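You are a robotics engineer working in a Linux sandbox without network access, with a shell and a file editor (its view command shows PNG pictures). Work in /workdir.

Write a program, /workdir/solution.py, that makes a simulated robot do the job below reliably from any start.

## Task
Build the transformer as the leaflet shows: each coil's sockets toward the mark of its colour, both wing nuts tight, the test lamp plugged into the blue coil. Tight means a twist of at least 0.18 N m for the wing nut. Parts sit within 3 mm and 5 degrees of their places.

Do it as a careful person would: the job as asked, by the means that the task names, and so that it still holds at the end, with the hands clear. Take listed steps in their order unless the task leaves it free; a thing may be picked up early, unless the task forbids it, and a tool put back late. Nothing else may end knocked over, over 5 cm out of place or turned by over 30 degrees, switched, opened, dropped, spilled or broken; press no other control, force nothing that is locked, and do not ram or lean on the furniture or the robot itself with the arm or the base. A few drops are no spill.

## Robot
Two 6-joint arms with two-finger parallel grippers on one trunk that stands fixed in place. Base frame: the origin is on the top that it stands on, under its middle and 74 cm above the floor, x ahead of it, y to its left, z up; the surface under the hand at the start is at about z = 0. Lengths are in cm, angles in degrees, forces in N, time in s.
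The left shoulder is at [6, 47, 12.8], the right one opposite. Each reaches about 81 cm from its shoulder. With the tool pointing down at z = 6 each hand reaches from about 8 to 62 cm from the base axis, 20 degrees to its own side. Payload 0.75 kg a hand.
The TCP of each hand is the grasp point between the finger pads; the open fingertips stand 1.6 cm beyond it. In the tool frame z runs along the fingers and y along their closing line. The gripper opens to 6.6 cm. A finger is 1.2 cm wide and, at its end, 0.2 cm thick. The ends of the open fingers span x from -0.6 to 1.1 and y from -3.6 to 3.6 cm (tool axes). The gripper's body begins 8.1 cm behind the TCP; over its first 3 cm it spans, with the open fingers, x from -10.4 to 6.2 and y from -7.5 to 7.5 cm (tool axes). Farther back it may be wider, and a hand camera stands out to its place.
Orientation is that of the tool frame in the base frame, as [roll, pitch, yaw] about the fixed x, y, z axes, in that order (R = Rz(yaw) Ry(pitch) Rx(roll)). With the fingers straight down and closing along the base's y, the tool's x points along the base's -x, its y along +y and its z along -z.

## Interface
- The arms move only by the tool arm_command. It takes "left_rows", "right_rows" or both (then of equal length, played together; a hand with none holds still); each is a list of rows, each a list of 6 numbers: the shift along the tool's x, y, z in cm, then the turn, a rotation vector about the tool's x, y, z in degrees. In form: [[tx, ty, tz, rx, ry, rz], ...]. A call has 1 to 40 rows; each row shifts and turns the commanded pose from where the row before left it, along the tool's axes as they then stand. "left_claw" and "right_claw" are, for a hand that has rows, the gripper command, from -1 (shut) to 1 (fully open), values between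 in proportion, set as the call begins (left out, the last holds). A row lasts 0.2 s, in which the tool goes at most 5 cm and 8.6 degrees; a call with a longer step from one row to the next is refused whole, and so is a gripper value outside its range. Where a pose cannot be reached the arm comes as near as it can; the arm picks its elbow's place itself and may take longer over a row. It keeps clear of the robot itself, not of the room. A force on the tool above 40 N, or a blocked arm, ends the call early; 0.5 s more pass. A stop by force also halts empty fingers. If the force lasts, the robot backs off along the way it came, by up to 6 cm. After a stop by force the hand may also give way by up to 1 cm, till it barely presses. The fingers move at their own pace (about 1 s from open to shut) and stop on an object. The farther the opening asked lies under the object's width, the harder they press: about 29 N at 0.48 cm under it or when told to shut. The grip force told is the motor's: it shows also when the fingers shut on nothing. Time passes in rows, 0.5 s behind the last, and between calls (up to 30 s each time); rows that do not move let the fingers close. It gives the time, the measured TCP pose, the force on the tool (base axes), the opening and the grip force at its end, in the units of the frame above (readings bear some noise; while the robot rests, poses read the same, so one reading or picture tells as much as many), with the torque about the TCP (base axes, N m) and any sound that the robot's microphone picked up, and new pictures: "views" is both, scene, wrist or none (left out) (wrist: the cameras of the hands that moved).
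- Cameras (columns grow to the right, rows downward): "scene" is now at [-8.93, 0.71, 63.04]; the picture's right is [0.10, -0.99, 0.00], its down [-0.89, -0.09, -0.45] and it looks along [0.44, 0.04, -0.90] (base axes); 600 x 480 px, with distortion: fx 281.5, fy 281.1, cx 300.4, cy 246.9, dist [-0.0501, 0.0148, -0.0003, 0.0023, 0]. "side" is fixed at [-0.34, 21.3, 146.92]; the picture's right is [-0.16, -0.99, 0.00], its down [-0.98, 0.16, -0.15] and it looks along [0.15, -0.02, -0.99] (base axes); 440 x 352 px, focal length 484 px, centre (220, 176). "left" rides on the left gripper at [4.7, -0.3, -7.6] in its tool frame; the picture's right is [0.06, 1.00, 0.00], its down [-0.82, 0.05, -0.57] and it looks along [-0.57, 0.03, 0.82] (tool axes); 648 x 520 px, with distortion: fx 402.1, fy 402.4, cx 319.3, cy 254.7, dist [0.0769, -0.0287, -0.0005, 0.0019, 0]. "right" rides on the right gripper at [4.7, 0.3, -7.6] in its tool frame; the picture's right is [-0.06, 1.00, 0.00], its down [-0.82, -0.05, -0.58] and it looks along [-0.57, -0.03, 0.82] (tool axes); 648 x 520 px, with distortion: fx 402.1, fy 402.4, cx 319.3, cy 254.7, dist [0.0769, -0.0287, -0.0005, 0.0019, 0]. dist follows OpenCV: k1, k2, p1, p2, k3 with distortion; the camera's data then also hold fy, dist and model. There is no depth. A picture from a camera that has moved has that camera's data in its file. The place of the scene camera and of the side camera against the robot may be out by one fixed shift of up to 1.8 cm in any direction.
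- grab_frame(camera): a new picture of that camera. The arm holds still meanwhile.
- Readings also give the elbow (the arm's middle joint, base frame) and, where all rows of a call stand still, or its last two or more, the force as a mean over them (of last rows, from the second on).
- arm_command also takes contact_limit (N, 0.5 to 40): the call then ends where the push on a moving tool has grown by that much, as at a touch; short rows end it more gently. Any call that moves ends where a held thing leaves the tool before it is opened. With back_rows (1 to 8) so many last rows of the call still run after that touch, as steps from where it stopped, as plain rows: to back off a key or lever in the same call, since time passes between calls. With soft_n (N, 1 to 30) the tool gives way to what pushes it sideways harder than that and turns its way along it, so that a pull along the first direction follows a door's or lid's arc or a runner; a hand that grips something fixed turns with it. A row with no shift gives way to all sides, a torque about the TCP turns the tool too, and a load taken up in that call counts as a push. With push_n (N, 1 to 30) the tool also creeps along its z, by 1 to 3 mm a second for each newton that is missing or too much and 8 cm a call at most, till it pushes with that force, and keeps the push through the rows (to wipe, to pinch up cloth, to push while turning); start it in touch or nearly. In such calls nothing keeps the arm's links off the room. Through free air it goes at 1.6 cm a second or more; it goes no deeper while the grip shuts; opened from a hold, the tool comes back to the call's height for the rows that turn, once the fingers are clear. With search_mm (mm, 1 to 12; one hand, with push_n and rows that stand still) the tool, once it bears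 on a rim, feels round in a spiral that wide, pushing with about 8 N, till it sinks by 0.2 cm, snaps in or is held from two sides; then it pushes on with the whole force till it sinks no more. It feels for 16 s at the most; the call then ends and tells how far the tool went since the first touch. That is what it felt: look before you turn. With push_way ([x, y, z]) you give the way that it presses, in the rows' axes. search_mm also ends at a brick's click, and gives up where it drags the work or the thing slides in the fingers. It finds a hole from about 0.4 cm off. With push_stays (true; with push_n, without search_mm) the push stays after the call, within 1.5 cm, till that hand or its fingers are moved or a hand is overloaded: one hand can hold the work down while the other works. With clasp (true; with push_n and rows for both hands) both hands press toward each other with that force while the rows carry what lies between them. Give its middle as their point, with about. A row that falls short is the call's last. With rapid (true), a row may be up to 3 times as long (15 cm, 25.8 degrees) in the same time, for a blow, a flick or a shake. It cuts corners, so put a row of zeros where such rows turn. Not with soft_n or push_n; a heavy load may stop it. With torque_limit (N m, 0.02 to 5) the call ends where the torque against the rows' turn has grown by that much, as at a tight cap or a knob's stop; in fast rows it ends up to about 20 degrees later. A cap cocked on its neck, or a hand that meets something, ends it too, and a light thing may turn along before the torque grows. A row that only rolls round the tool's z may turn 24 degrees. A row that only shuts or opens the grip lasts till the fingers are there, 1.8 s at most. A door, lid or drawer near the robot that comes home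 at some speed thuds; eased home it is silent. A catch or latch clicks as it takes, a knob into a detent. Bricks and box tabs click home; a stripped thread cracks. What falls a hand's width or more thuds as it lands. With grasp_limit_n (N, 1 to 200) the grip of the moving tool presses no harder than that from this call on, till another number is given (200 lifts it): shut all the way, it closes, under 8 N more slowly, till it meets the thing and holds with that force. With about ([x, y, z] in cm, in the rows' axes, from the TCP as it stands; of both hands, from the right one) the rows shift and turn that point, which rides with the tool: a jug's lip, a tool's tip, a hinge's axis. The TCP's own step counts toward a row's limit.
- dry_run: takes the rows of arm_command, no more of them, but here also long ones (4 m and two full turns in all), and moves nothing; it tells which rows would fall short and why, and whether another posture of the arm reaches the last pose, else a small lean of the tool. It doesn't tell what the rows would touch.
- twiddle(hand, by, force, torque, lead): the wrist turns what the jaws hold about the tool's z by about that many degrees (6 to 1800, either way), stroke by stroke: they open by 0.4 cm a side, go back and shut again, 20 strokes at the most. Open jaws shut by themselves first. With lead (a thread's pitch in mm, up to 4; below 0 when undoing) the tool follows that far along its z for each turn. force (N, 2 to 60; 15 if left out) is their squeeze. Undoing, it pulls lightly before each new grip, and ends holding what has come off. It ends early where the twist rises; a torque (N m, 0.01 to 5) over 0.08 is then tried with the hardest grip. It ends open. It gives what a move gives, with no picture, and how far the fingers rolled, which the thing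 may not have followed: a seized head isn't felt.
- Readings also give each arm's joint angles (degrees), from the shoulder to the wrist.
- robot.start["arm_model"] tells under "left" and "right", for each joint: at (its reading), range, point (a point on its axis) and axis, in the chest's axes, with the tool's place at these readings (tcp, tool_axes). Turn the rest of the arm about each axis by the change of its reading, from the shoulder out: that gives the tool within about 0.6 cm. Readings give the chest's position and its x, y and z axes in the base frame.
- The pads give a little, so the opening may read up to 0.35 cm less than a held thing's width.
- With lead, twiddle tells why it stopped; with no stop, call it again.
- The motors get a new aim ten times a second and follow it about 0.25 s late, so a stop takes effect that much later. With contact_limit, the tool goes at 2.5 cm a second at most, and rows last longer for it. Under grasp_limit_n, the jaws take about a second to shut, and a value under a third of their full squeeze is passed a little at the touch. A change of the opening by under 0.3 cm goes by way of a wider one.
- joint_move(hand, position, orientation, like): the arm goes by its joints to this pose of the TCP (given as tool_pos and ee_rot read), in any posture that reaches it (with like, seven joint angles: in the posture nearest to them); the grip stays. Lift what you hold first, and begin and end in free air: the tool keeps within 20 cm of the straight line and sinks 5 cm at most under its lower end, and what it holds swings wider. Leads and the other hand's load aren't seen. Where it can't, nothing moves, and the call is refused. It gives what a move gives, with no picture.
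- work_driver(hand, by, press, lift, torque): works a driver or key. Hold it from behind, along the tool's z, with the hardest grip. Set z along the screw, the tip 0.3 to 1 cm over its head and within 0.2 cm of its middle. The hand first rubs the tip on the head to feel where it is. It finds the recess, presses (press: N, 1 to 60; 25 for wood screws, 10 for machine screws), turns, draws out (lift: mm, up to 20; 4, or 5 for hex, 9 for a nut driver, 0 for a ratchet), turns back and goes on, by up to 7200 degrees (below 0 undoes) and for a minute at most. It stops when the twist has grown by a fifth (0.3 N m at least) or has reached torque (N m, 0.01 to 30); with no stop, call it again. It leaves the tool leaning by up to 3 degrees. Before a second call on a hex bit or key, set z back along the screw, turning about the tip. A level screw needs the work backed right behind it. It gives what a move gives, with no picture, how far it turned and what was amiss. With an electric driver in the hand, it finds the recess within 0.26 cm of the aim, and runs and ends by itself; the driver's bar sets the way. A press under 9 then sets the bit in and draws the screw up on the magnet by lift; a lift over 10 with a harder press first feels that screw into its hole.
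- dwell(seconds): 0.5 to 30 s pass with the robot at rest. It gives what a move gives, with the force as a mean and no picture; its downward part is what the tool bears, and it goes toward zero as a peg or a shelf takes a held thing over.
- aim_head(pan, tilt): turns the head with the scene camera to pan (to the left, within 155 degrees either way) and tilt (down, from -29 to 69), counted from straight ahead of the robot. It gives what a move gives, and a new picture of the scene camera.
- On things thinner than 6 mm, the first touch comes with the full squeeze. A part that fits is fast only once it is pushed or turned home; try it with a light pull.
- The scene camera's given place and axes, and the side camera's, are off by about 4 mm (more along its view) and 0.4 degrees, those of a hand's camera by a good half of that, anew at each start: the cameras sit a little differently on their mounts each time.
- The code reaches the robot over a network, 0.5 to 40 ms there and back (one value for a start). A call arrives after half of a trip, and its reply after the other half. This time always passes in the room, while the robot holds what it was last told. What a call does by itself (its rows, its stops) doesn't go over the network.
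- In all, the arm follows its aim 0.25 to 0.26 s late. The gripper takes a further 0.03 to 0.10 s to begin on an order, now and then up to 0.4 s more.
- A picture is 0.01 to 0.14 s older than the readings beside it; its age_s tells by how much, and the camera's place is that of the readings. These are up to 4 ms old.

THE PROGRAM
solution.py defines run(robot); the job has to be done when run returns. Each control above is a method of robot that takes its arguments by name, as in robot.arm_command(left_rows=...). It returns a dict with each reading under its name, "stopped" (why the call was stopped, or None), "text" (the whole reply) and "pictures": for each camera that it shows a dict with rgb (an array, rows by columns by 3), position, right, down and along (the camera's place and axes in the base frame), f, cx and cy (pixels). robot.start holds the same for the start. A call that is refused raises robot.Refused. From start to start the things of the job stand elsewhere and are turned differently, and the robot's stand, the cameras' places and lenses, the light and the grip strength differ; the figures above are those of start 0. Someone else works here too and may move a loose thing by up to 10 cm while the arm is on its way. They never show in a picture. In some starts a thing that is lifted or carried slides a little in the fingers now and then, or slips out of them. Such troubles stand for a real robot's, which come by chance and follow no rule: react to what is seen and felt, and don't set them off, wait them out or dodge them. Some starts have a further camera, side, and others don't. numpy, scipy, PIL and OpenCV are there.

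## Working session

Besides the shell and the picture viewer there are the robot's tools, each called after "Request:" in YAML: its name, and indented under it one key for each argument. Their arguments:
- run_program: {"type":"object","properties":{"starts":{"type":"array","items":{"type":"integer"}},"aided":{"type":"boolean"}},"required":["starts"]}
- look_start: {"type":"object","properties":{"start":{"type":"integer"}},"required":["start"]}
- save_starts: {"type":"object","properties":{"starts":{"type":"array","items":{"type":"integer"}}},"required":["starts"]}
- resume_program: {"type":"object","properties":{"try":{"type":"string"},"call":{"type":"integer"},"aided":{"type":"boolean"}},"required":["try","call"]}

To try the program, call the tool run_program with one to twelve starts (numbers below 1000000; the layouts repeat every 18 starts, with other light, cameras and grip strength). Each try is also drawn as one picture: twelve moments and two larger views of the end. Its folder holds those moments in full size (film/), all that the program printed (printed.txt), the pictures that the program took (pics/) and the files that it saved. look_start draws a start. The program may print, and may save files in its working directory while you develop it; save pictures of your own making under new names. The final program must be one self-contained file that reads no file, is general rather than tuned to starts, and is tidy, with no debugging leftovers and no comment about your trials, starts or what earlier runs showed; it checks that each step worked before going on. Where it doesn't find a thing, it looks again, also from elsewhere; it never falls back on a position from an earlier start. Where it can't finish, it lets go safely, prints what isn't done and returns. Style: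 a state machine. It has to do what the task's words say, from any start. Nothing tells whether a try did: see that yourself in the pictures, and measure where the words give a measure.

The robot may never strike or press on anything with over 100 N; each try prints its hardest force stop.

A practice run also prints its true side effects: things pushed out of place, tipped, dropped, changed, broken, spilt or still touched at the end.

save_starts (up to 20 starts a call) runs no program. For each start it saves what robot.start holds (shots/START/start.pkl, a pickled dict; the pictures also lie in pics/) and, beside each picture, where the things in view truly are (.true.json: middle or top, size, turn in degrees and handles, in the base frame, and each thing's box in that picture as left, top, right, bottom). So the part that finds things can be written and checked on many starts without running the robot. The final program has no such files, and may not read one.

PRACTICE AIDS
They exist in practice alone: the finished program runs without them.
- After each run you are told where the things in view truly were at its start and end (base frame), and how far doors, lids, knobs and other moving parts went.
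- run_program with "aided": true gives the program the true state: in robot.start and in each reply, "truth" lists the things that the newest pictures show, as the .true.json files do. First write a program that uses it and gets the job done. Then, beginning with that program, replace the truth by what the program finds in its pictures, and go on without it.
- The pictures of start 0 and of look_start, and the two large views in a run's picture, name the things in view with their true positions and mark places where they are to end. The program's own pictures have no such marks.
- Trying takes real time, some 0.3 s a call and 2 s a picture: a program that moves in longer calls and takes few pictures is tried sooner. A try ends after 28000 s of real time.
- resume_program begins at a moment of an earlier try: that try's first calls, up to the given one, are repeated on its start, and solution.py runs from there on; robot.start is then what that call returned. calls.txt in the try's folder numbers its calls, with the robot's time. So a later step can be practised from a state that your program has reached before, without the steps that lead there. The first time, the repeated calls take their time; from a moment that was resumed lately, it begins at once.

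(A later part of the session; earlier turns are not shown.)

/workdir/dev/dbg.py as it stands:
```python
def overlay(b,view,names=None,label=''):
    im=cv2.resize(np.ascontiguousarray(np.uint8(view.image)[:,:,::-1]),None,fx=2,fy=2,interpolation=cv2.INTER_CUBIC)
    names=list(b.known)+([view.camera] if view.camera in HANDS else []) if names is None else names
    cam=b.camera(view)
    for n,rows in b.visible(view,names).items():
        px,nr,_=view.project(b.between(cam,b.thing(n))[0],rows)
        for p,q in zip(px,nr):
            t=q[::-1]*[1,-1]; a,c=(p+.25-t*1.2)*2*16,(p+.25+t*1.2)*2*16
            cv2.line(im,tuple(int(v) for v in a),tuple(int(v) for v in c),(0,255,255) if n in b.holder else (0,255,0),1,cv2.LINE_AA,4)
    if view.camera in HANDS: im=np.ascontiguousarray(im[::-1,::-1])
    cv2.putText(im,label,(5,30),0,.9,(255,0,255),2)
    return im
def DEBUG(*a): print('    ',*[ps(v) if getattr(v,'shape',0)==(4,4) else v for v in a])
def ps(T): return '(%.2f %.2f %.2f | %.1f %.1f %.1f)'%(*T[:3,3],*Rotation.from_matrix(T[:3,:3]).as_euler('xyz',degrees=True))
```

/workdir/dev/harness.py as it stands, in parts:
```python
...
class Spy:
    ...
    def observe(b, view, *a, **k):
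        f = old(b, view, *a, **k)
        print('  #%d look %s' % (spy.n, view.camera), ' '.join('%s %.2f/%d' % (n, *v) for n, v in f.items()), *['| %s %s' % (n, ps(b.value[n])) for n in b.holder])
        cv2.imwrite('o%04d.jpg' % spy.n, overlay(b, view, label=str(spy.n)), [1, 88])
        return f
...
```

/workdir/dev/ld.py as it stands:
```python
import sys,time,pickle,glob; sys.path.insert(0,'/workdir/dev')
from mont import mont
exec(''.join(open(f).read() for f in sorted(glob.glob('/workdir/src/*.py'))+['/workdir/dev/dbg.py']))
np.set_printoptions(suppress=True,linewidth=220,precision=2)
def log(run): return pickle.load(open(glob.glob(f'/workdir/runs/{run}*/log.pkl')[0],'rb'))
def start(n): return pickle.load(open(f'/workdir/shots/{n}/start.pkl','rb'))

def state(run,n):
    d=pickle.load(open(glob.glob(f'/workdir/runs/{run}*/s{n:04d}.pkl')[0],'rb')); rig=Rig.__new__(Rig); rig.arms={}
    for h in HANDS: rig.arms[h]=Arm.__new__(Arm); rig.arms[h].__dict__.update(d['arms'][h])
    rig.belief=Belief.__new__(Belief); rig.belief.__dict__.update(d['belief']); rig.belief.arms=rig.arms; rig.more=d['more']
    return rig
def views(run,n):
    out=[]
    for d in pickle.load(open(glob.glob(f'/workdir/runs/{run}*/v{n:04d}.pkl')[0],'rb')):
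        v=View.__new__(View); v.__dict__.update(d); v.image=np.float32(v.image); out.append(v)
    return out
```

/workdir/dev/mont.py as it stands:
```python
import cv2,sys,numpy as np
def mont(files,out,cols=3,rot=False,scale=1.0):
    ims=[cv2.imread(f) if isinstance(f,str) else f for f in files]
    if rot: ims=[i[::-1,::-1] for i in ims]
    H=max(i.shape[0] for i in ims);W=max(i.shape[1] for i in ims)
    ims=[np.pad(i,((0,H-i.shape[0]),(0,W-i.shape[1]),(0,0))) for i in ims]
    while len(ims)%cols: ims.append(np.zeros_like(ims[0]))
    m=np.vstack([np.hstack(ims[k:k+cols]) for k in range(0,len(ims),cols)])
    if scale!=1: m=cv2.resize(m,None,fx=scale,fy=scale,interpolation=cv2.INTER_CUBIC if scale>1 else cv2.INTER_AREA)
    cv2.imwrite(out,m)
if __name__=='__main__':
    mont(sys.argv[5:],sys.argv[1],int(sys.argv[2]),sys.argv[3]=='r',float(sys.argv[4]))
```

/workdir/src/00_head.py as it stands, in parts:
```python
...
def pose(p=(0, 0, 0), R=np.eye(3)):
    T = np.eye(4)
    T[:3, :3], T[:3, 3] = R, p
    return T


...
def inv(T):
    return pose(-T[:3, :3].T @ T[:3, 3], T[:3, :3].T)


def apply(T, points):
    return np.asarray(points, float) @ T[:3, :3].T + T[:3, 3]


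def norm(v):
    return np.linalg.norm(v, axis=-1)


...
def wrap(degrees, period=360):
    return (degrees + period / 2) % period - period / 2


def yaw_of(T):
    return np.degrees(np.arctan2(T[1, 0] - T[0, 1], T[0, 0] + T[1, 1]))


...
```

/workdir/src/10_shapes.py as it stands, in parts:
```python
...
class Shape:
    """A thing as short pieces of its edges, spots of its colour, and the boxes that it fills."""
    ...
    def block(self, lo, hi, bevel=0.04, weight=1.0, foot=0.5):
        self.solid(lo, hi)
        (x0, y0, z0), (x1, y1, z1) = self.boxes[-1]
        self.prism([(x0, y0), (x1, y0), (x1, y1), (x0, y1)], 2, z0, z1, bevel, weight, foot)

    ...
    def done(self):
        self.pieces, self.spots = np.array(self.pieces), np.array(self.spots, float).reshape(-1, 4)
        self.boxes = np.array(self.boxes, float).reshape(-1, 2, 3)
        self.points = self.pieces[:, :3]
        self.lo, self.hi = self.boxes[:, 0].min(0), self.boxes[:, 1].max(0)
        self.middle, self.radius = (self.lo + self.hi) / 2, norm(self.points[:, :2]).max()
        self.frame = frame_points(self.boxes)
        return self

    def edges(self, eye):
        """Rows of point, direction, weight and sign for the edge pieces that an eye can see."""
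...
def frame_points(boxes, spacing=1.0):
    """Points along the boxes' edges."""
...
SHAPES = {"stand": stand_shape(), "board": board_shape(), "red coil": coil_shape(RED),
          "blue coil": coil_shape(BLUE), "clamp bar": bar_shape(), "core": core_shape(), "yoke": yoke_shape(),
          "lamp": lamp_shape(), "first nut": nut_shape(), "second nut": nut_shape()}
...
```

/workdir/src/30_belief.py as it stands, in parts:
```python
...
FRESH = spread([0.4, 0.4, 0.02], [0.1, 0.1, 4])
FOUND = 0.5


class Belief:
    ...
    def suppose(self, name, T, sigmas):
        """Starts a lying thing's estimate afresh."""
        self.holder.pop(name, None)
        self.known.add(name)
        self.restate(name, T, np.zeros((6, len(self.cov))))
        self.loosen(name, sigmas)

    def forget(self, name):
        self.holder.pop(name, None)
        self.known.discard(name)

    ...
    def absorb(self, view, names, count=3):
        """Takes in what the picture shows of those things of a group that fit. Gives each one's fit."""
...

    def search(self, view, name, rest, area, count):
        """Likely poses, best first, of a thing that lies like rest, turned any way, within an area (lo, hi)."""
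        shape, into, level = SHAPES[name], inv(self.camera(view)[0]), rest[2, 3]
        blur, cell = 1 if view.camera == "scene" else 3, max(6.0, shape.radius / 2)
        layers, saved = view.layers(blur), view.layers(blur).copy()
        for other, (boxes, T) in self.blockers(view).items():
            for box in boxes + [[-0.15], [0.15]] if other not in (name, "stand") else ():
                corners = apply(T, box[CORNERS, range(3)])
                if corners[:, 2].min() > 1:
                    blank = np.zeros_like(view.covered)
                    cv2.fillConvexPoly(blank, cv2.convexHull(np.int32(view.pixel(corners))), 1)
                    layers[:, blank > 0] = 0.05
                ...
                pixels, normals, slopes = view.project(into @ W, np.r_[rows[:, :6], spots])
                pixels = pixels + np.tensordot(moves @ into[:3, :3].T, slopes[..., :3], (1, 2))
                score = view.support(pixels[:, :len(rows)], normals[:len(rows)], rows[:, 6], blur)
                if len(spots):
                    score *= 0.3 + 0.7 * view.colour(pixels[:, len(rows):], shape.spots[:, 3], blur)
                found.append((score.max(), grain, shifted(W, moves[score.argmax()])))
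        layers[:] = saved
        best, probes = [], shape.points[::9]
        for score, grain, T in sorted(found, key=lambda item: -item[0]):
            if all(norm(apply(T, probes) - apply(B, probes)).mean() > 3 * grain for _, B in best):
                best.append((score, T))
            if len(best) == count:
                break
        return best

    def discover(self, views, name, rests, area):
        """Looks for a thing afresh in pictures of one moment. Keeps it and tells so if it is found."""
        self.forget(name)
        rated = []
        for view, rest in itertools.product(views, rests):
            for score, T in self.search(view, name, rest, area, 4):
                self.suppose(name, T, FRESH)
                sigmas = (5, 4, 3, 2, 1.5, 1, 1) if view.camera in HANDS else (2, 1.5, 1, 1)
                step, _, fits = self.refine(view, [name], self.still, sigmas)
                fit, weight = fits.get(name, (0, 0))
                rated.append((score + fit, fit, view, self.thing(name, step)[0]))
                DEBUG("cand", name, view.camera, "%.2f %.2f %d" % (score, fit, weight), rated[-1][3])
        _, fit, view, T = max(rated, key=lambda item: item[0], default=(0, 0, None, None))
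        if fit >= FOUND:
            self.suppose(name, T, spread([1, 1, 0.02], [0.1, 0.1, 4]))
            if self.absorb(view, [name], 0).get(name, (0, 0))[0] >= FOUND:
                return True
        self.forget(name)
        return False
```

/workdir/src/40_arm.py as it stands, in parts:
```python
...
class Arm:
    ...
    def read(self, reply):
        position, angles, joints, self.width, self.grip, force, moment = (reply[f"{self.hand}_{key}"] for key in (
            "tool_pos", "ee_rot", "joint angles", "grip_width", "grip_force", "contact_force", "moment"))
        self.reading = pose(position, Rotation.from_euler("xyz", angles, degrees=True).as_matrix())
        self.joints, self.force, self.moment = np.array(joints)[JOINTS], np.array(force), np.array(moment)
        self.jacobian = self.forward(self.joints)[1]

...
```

View /tmp/m.jpg

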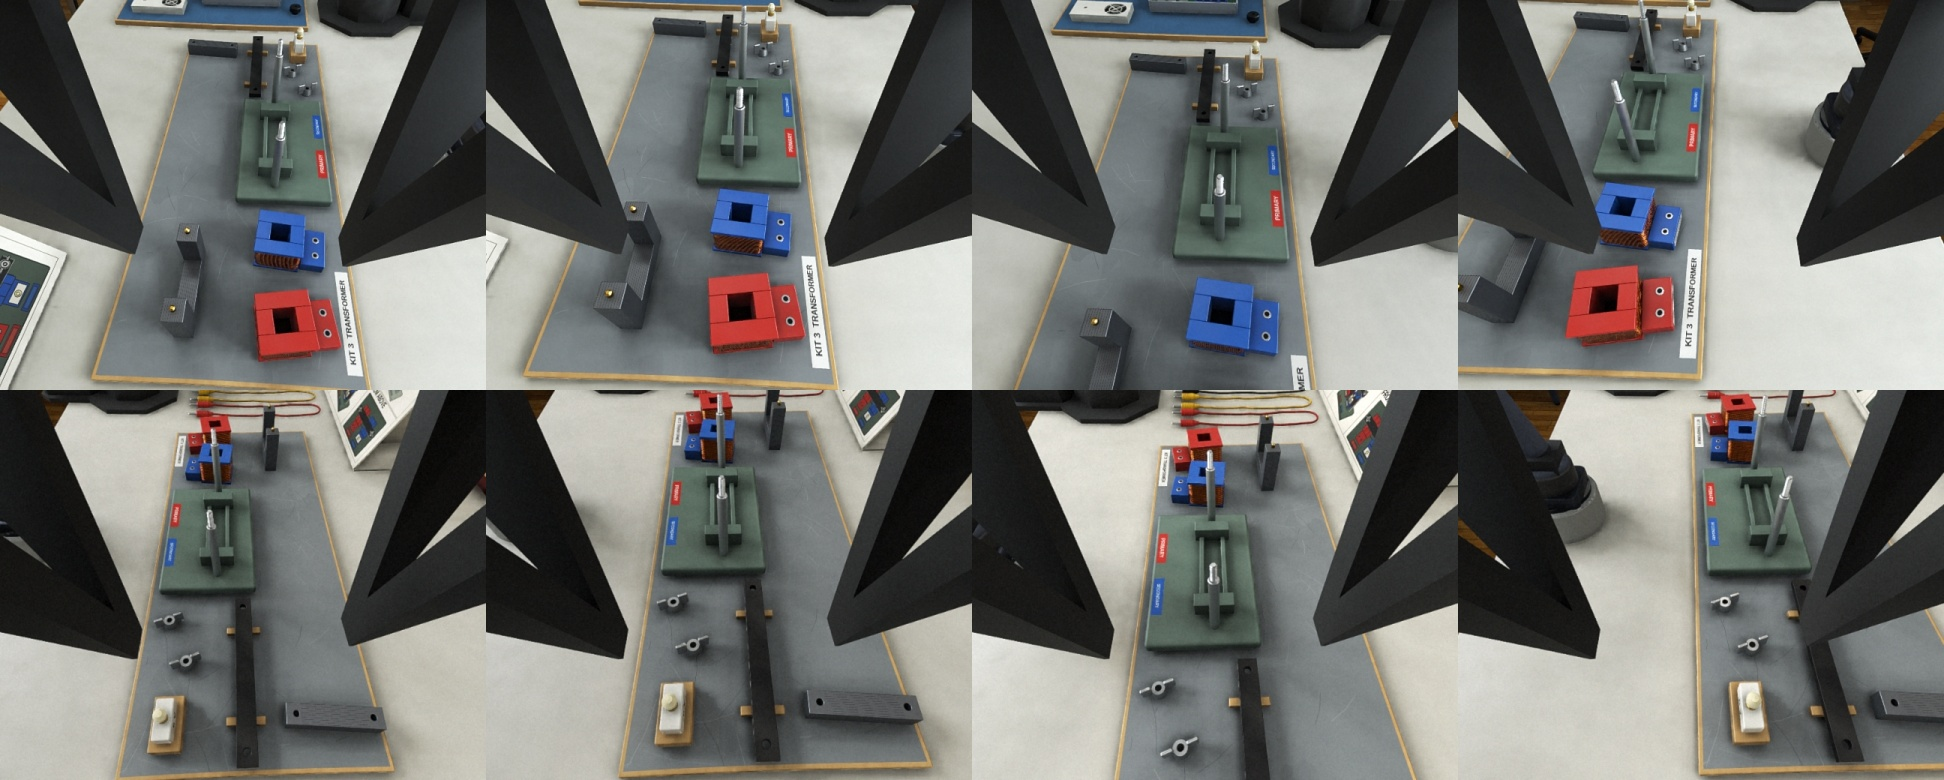

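```bash
cd /workdir && cat > /tmp/t1.py <<'E'
exec(open('/workdir/dev/ld.py').read())
T0=dict([('stand',(26.6,-2,2.8,0)),('board',(30.6,-2,1,0)),('core',(35.6,19.5,1,0)),('red coil',(25.8,23,1,8)),('blue coil',(26.1,14,1,-6)),('yoke',(38.4,-27.5,1,86)),('clamp bar',(29.8,-22.5,1.8,0)),('first nut',(20.9,-16,1,110)),('second nut',(23.3,-21.2,1,110)),('lamp',(22.1,-27.5,2.65,0))])
run,n=sys.argv[1],int(sys.argv[2])
rig=state(run,n); b=rig.belief; V=views(run,n)
for v in V: print(v.camera,b.observe(v))
B=b['board'][:2,3]; area=(B-[15,32],B+[15,32])
for name in list(SHAPES)[2:]:
    t=time.time(); print(name,b.discover(V[1:],name,[pose([0,0,T0[name][2]])],area),'%.1fs'%(time.time()-t))
for v in V: print(v.camera,{k:np.round(f,2) for k,f in b.observe(v).items()})
mont([overlay(b,v) for v in V[1:]],'/tmp/m.jpg',2,False,0.75)
E
python /tmp/t1.py 014_start3 10
```

```text
scene {'stand': (np.float64(0.7238542885824656), np.float64(334.29)), 'board': (np.float64(0.7770726642508973), np.float64(132.8))}
left {'stand': (np.float64(0.8233376601891145), np.float64(341.04999999999995)), 'board': (np.float64(0.7120395862995303), np.float64(122.57000000000001))}
right {'stand': (np.float64(0.8311450684758697), np.float64(347.34999999999997)), 'board': (np.float64(0.5321506025608823), np.float64(121.16000000000003))}
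     cand red coil left 0.62 0.92 140 (25.45 23.01 1.00 | -0.0 -0.0 8.0)
     cand red coil left 0.29 0.29 133 (25.21 24.22 0.99 | -0.0 -0.0 22.5)
     cand red coil left 0.28 0.43 136 (25.44 23.01 1.00 | 0.0 -0.0 -83.3)
     cand red coil left 0.26 0.32 124 (25.47 22.96 1.00 | 0.0 -0.0 32.5)
     cand red coil right 0.42 0.70 136 (25.27 23.01 1.00 | -0.0 -0.0 7.8)
     cand red coil right 0.38 0.74 49 (25.27 22.98 1.00 | 0.0 -0.0 -83.4)
     cand red coil right 0.32 0.49 66 (25.49 19.38 1.00 | 0.0 0.0 -91.5)
     cand red coil right 0.30 0.50 72 (24.08 17.43 1.00 | -0.0 -0.0 -70.9)
red coil True 3.5s
     cand blue coil left 0.57 0.92 148 (25.69 13.98 1.00 | 0.0 -0.0 -6.2)
     cand blue coil left 0.40 0.75 101 (25.69 13.99 1.00 | 0.0 -0.1 83.4)
     cand blue coil left 0.28 0.34 139 (25.82 15.55 1.00 | 0.0 -0.0 14.1)
     cand blue coil left 0.25 0.26 146 (25.55 14.30 1.00 | 0.0 -0.0 -27.7)
     cand blue coil right 0.26 0.46 64 (21.22 7.15 0.99 | -0.0 0.0 -87.1)
     cand blue coil right 0.23 0.48 65 (22.96 9.88 1.01 | 0.0 -0.0 -88.7)
     cand blue coil right 0.23 0.83 129 (25.69 13.67 1.00 | 0.0 -0.0 -6.4)
     cand blue coil right 0.19 0.29 110 (23.14 8.50 1.00 | 0.0 -0.0 -168.7)
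blue coil True 3.3s
     cand clamp bar left 0.48 0.85 88 (29.30 -22.33 1.80 | -0.0 -0.0 -0.2)
     cand clamp bar left 0.35 0.86 88 (29.27 -22.56 1.80 | 0.0 0.0 179.7)
     cand clamp bar left 0.31 0.31 97 (34.86 -26.83 1.80 | 0.0 -0.0 72.4)
     cand clamp bar left 0.30 0.32 102 (31.10 -21.30 1.80 | 0.1 0.0 22.9)
     cand clamp bar right 0.50 0.72 85 (29.29 -22.75 1.81 | 0.0 -0.0 -0.3)
     cand clamp bar right 0.43 0.54 104 (36.25 20.00 1.80 | 0.1 0.0 169.5)
     cand clamp bar right 0.34 0.59 85 (29.16 -22.75 1.81 | -0.0 0.0 179.5)
     cand clamp bar right 0.29 0.00 0 (26.98 -2.39 1.80 | 0.0 0.0 0.0)
clamp bar True 2.1s
     cand core left 0.49 0.79 111 (35.21 19.57 1.00 | -0.0 0.0 -0.1)
     cand core left 0.35 0.37 71 (22.02 -19.77 1.00 | -0.0 -0.0 2.2)
     cand core left 0.35 0.44 77 (24.76 -14.08 1.00 | -0.0 0.0 -2.8)
     cand core left 0.35 0.58 64 (26.74 -1.53 1.00 | 0.0 -0.0 2.0)
     cand core right 0.44 0.81 73 (35.27 19.31 1.00 | 0.0 -0.0 0.1)
     cand core right 0.39 0.75 75 (36.12 19.27 1.00 | -0.0 0.0 169.0)
     cand core right 0.34 0.41 60 (26.01 -6.16 1.00 | -0.0 -0.0 169.9)
     cand core right 0.34 0.50 62 (26.45 -7.02 1.00 | -0.0 0.0 7.4)
core True 1.3s
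     cand yoke left 0.51 0.79 96 (37.78 -27.41 1.00 | -0.0 0.0 85.5)
     cand yoke left 0.42 0.55 81 (21.27 -28.40 1.00 | -0.0 -0.0 0.5)
     cand yoke left 0.41 0.38 94 (22.05 -25.18 1.00 | -0.0 0.0 -2.0)
     cand yoke left 0.40 0.48 83 (25.28 -32.57 1.00 | -0.0 0.0 96.8)
     cand yoke right 0.46 0.39 88 (18.97 17.73 1.00 | -0.1 -0.0 -1.9)
     cand yoke right 0.43 0.83 96 (37.96 -27.79 1.01 | -0.0 0.0 85.8)
     cand yoke right 0.41 0.43 77 (19.28 -0.40 1.00 | -0.0 0.0 0.2)
     cand yoke right 0.38 0.72 12 (26.58 -3.61 1.00 | -0.0 -0.0 10.6)
yoke True 1.0s
     cand lamp left 0.40 0.78 36 (21.38 -26.32 2.65 | -0.0 -0.0 -1.8)
     cand lamp left 0.39 0.49 29 (24.06 -28.66 2.65 | 0.0 -0.0 109.4)
     cand lamp left 0.34 0.57 12 (21.27 -30.22 2.66 | 0.0 0.0 0.6)
     cand lamp left 0.30 0.39 38 (18.79 25.03 2.65 | 0.0 0.0 164.7)
     cand lamp right 0.62 0.67 38 (21.25 -27.75 2.65 | -0.0 0.0 -1.9)
     cand lamp right 0.48 0.61 23 (19.06 15.36 2.65 | -0.0 -0.0 -1.1)
     cand lamp right 0.38 0.55 38 (21.25 -27.75 2.65 | -0.0 0.0 173.7)
     cand lamp right 0.31 0.33 23 (19.17 22.04 2.65 | 0.0 -0.0 2.0)
lamp True 0.6s
     cand first nut left 0.53 0.56 83 (18.77 19.97 1.00 | 0.0 0.0 -1.7)
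     cand first nut left 0.49 0.56 83 (18.82 21.53 1.00 | -0.0 0.0 -0.0)
     cand first nut left 0.46 0.67 12 (26.14 -29.33 1.00 | 0.0 -0.0 -0.0)
     cand first nut left 0.45 0.53 69 (18.87 22.23 1.00 | -0.0 0.0 159.0)
     cand first nut right 0.44 0.41 53 (18.83 23.21 1.00 | -0.0 0.0 -0.9)
     cand first nut right 0.42 0.50 57 (18.76 17.52 1.00 | 0.0 0.0 4.9)
     cand first nut right 0.41 0.00 0 (25.89 2.03 1.00 | 0.0 0.0 0.0)
     cand first nut right 0.37 0.84 74 (20.29 -16.17 1.00 | -0.0 0.0 110.0)
first nut True 0.5s
     cand second nut left 0.53 0.56 83 (18.76 19.96 1.00 | 0.0 0.0 -1.8)
     cand second nut left 0.49 0.56 83 (18.82 21.53 1.00 | -0.0 0.0 -0.1)
     cand second nut left 0.46 0.68 12 (26.16 -29.33 1.00 | 0.0 -0.0 -0.1)
     cand second nut left 0.46 0.47 77 (18.86 21.21 1.00 | -0.0 0.0 165.0)
     cand second nut right 0.44 0.33 56 (18.09 23.87 1.00 | -0.0 -0.0 4.2)
     cand second nut right 0.42 0.50 57 (18.76 17.51 1.00 | 0.0 0.0 4.9)
     cand second nut right 0.41 0.00 0 (25.89 2.03 1.00 | 0.0 0.0 0.0)
     cand second nut right 0.35 0.42 76 (18.72 15.76 1.00 | 0.0 0.0 151.0)
second nut True 0.5s
scene {'stand': array([  0.72, 334.29]), 'board': array([  0.79, 127.1 ]), 'red coil': array([  0.7, 176.8]), 'blue coil': array([  0.64, 176.8 ]), 'clamp bar': array([  0.69, 104.5 ]), 'core': array([  0.75, 125.6 ]), 'yoke': array([ 0.64, 96.  ]), 'lamp': array([ 0.56, 38.  ]), 'first nut': array([ 0.56, 79.85]), 'second nut': array([ 0.16, 77.65])}
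left {'stand': array([  0.83, 341.35]), 'board': array([  0.79, 108.44]), 'red coil': array([  0.91, 140.5 ]), 'blue coil': array([  0.92, 148.9 ]), 'clamp bar': array([ 0.85, 88.5 ]), 'core': array([  0.78, 112.6 ]), 'yoke': array([ 0.78, 96.  ]), 'lamp': array([ 0.69, 36.5 ]), 'first nut': array([ 0.71, 79.6 ]), 'second nut': array([ 0.64, 14.8 ])}
right {'stand': array([  0.84, 345.65]), 'board': array([  0.66, 109.06]), 'red coil': array([  0.74, 117.  ]), 'blue coil': array([  0.83, 129.55]), 'clamp bar': array([ 0.66, 85.5 ]), 'core': array([ 0.78, 87.3 ]), 'yoke': array([ 0.82, 96.  ]), 'lamp': array([ 0.68, 38.5 ]), 'first nut': array([ 0.83, 74.85]), 'second nut': array([ 0.09, 49.05])}
```

```bash
cd /workdir && python - <<'E'
s=open('src/30_belief.py').read()
i=s.index('    def discover(self')
s=s[:i]+'''    def evidence(self, views, name, T):
        """How strongly pictures of one moment speak for a thing lying near this pose. Takes them in if they do."""
        self.suppose(name, T, FRESH)
        total = 0.0
        for view in views:
            fit, weight = self.absorb(view, [name], 0).get(name, (0, 0))
            if view is views[0] and fit < FOUND:
                return 0.0
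            total += (fit - FOUND) * weight / SHAPES[name].weight
        return total

    def discover(self, views, name, rests, area):
        """Looks for a thing afresh in pictures of one moment. Keeps it and tells so if it is found."""
        self.forget(name)
        value, cov, rated = dict(self.value), self.cov.copy(), []
        for view, rest in itertools.product(views, rests):
            for T in self.search(view, name, rest, area):
                order = sorted(views, key=lambda other: other is not view)
                rated.append((self.evidence(order, name, T), order, T))
                DEBUG("cand", name, view.camera, "%.2f" % rated[-1][0], self[name]) if rated[-1][0] > 0.02 else 0
                self.value, self.cov = dict(value), cov.copy()
        evidence, order, T = max(rated, key=lambda item: item[0], default=(0, None, None))
        if evidence < CONVINCED:
            self.forget(name)
            return False
        return self.evidence(order, name, T) > 0
'''
s=s.replace("def search(self, view, name, rest, area, count):","def search(self, view, name, rest, area):")
s=s.replace('blur, cell = 1 if view.camera == "scene" else 3, max(6.0, shape.radius / 2)','''small = shape.radius < 2.5
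        blur, cell, count = 1 if view.camera == "scene" else 3 - small, max(6.0, shape.radius / 2), 12 if small else 5''')
s=s.replace("""        for score, grain, T in sorted(found, key=lambda item: -item[0]):
            if all(norm(apply(T, probes) - apply(B, probes)).mean() > 3 * grain for _, B in best):
                best.append((score, T))""","""        for _, grain, T in sorted(found, key=lambda item: -item[0]):
            if all(norm(apply(T, probes) - apply(B, probes)).mean() > 3 * grain for B in best):
                best.append(T)""")
s=s.replace("FOUND = 0.5\n","FOUND, CONVINCED = 0.5, 0.1\n")
open('src/30_belief.py','w').write(s)
s=open('src/10_shapes.py').read()
s=s.replace("        self.frame = frame_points(self.boxes)\n","        self.frame, self.weight = frame_points(self.boxes), self.edges(np.array([10, 10, 30]))[:, 6].sum()\n")
open('src/10_shapes.py','w').write(s)
E
cat > /tmp/t1.py <<'E'
exec(open('/workdir/dev/ld.py').read())
T0=dict([('stand',(26.6,-2,2.8,0)),('board',(30.6,-2,1,0)),('core',(35.6,19.5,1,0)),('red coil',(25.8,23,1,8)),('blue coil',(26.1,14,1,-6)),('yoke',(38.4,-27.5,1,86)),('clamp bar',(29.8,-22.5,1.8,0)),('first nut',(20.9,-16,1,110)),('second nut',(23.3,-21.2,1,110)),('lamp',(22.1,-27.5,2.65,0))])
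print({n:round(s.weight) for n,s in SHAPES.items()})
for run in sys.argv[1].split(','):
  for n in map(int,sys.argv[2].split(',')):
    rig=state(run,n); b=rig.belief; V=views(run,n)
    for v in V: b.observe(v)
    B=b['board'][:2,3]; area=(B-[15,32],B+[15,32]); t=time.time(); out=[]
    for name in list(SHAPES)[2:]:
        C=[]
        DEBUG=lambda *a: C.append((float(a[3]),a[4]))
        ok=b.discover(V,name,[pose([0,0,T0[name][2]])],area)
        def err(T): 
            p=apply(inv(b['stand']),T[:3,3])[:2]+[26.6,-2]
            return min(norm(p-T0[k][:2])+abs(wrap(yaw_of(T)-T0[k][3],180 if SHAPES[k].symmetric else 360))/30 for k in T0 if k==name or 'nut' in k and 'nut' in name)
        good=max([e for e,T in C if err(T)<1],default=0); bad=max([e for e,T in C if err(T)>=1],default=0)
        out.append('%s %.2f/%.2f%s'%(name[:4],good,bad,'' if ok and err(b[name])<1 else ' !!' if ok else ' --'))
    print(run,n,' | '.join(out),'%.0fs'%(time.time()-t),flush=True)
E
(python /tmp/t1.py 014_start3,014_start0 5,10,15 > /tmp/a & python /tmp/t1.py 014_start1 5,10,15,20,25 > /tmp/b; wait); cat /tmp/a /tmp/b
```

```text
{'stand': 328, 'board': 141, 'red coil': 142, 'blue coil': 142, 'clamp bar': 102, 'core': 124, 'yoke': 96, 'lamp': 38, 'first nut': 81, 'second nut': 81}
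014_start3 5 red  0.88/0.13 | blue 0.91/0.03 | clam 0.78/0.23 | core 0.70/0.00 | yoke 0.72/0.00 | lamp 0.54/0.00 | firs 0.47/0.04 | seco 0.44/0.03 67s
014_start3 10 red  0.85/0.00 | blue 0.94/0.13 | clam 0.63/0.11 | core 0.71/0.00 | yoke 0.73/0.04 | lamp 0.80/0.20 | firs 0.59/0.03 | seco 0.50/0.00 80s
014_start3 15 red  0.57/0.93 !! | blue 0.00/0.60 !! | clam 0.65/0.19 | core 0.61/0.00 | yoke 0.51/0.00 | lamp 0.42/0.23 | firs 0.49/0.14 | seco 0.39/0.03 52s
014_start0 5 red  0.88/0.32 | blue 0.96/0.05 | clam 0.69/0.22 | core 0.77/0.00 | yoke 0.72/0.00 | lamp 0.74/0.04 | firs 0.50/0.02 | seco 0.46/0.07 86s
014_start0 10 red  0.85/0.08 | blue 1.00/0.18 | clam 0.60/0.00 | core 0.82/0.00 | yoke 0.79/0.00 | lamp 0.77/0.14 | firs 0.62/0.06 | seco 0.56/0.09 73s
014_start0 15 red  0.57/1.07 !! | blue 0.00/0.59 !! | clam 0.54/0.24 | core 0.72/0.00 | yoke 0.45/0.00 | lamp 0.48/0.28 | firs 0.49/0.05 | seco 0.41/0.13 34s
{'stand': 328, 'board': 141, 'red coil': 142, 'blue coil': 142, 'clamp bar': 102, 'core': 124, 'yoke': 96, 'lamp': 38, 'first nut': 81, 'second nut': 81}
014_start1 5 red  0.86/0.09 | blue 0.94/0.05 | clam 0.74/0.19 | core 0.62/0.00 | yoke 0.53/0.00 | lamp 0.61/0.15 | firs 0.54/0.08 | seco 0.32/0.08 68s
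014_start1 10 red  0.78/0.00 | blue 1.00/0.15 | clam 0.66/0.15 | core 0.65/0.00 | yoke 0.65/0.00 | lamp 0.70/0.42 | firs 0.53/0.07 | seco 0.49/0.07 85s
014_start1 15 red  0.61/0.99 !! | blue 0.00/0.64 !! | clam 0.62/0.13 | core 0.66/0.00 | yoke 0.27/0.00 | lamp 0.34/0.27 | firs 0.47/0.08 | seco 0.45/0.11 66s
014_start1 20 red  0.82/0.00 | blue 1.01/0.07 | clam 0.64/0.10 | core 0.59/0.00 | yoke 0.49/0.00 | lamp 0.59/0.14 | firs 0.50/0.08 | seco 0.45/0.10 95s
014_start1 25 red  0.67/0.21 | blue 0.62/0.00 | clam 0.52/0.00 | core 0.61/0.00 | yoke 0.56/0.00 | lamp 0.64/0.00 | firs 0.40/0.00 | seco 0.26/0.00 64s
```

```bash
cd /workdir && cat > /tmp/t2.py <<'E'
exec(open('/workdir/dev/ld.py').read())
def rests():
    s=Shape()
    for k in (1,-1): s.block([-2,k*5-.4,-.8],[2,k*5+.4,0])
    return s.done()
def holder():
    s=Shape(); s.block([-1.3,-2.2,-1.65],[1.3,2.2,-0.0]); return s.done()
SHAPES['first nut']=rests(); SHAPES['second nut']=holder()
ims=[]
for n in (10,20):
    rig=state('014_start3',n); b=rig.belief; V=views('014_start3',n)
    for v in V: b.observe(v)
    DEBUG=lambda *a:0
    B=b['board'][:2,3]
    for name,z in (('clamp bar',1.8),('lamp',2.65)): b.discover(V[::-1],name,[pose([0,0,z])],(B-[15,32],B+[15,-10]))
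    b.suppose('first nut',b['clamp bar'],FRESH); b.suppose('second nut',b['lamp'],FRESH)
    im=overlay(b,V[2]); ims.append(cv2.resize(im[480:1040,350:1100],None,fx=1.3,fy=1.3))
mont(ims,'/tmp/m.jpg',2)
E
OPENBLAS_NUM_THREADS=1 python /tmp/t2.py
```

```text
(no output)
```

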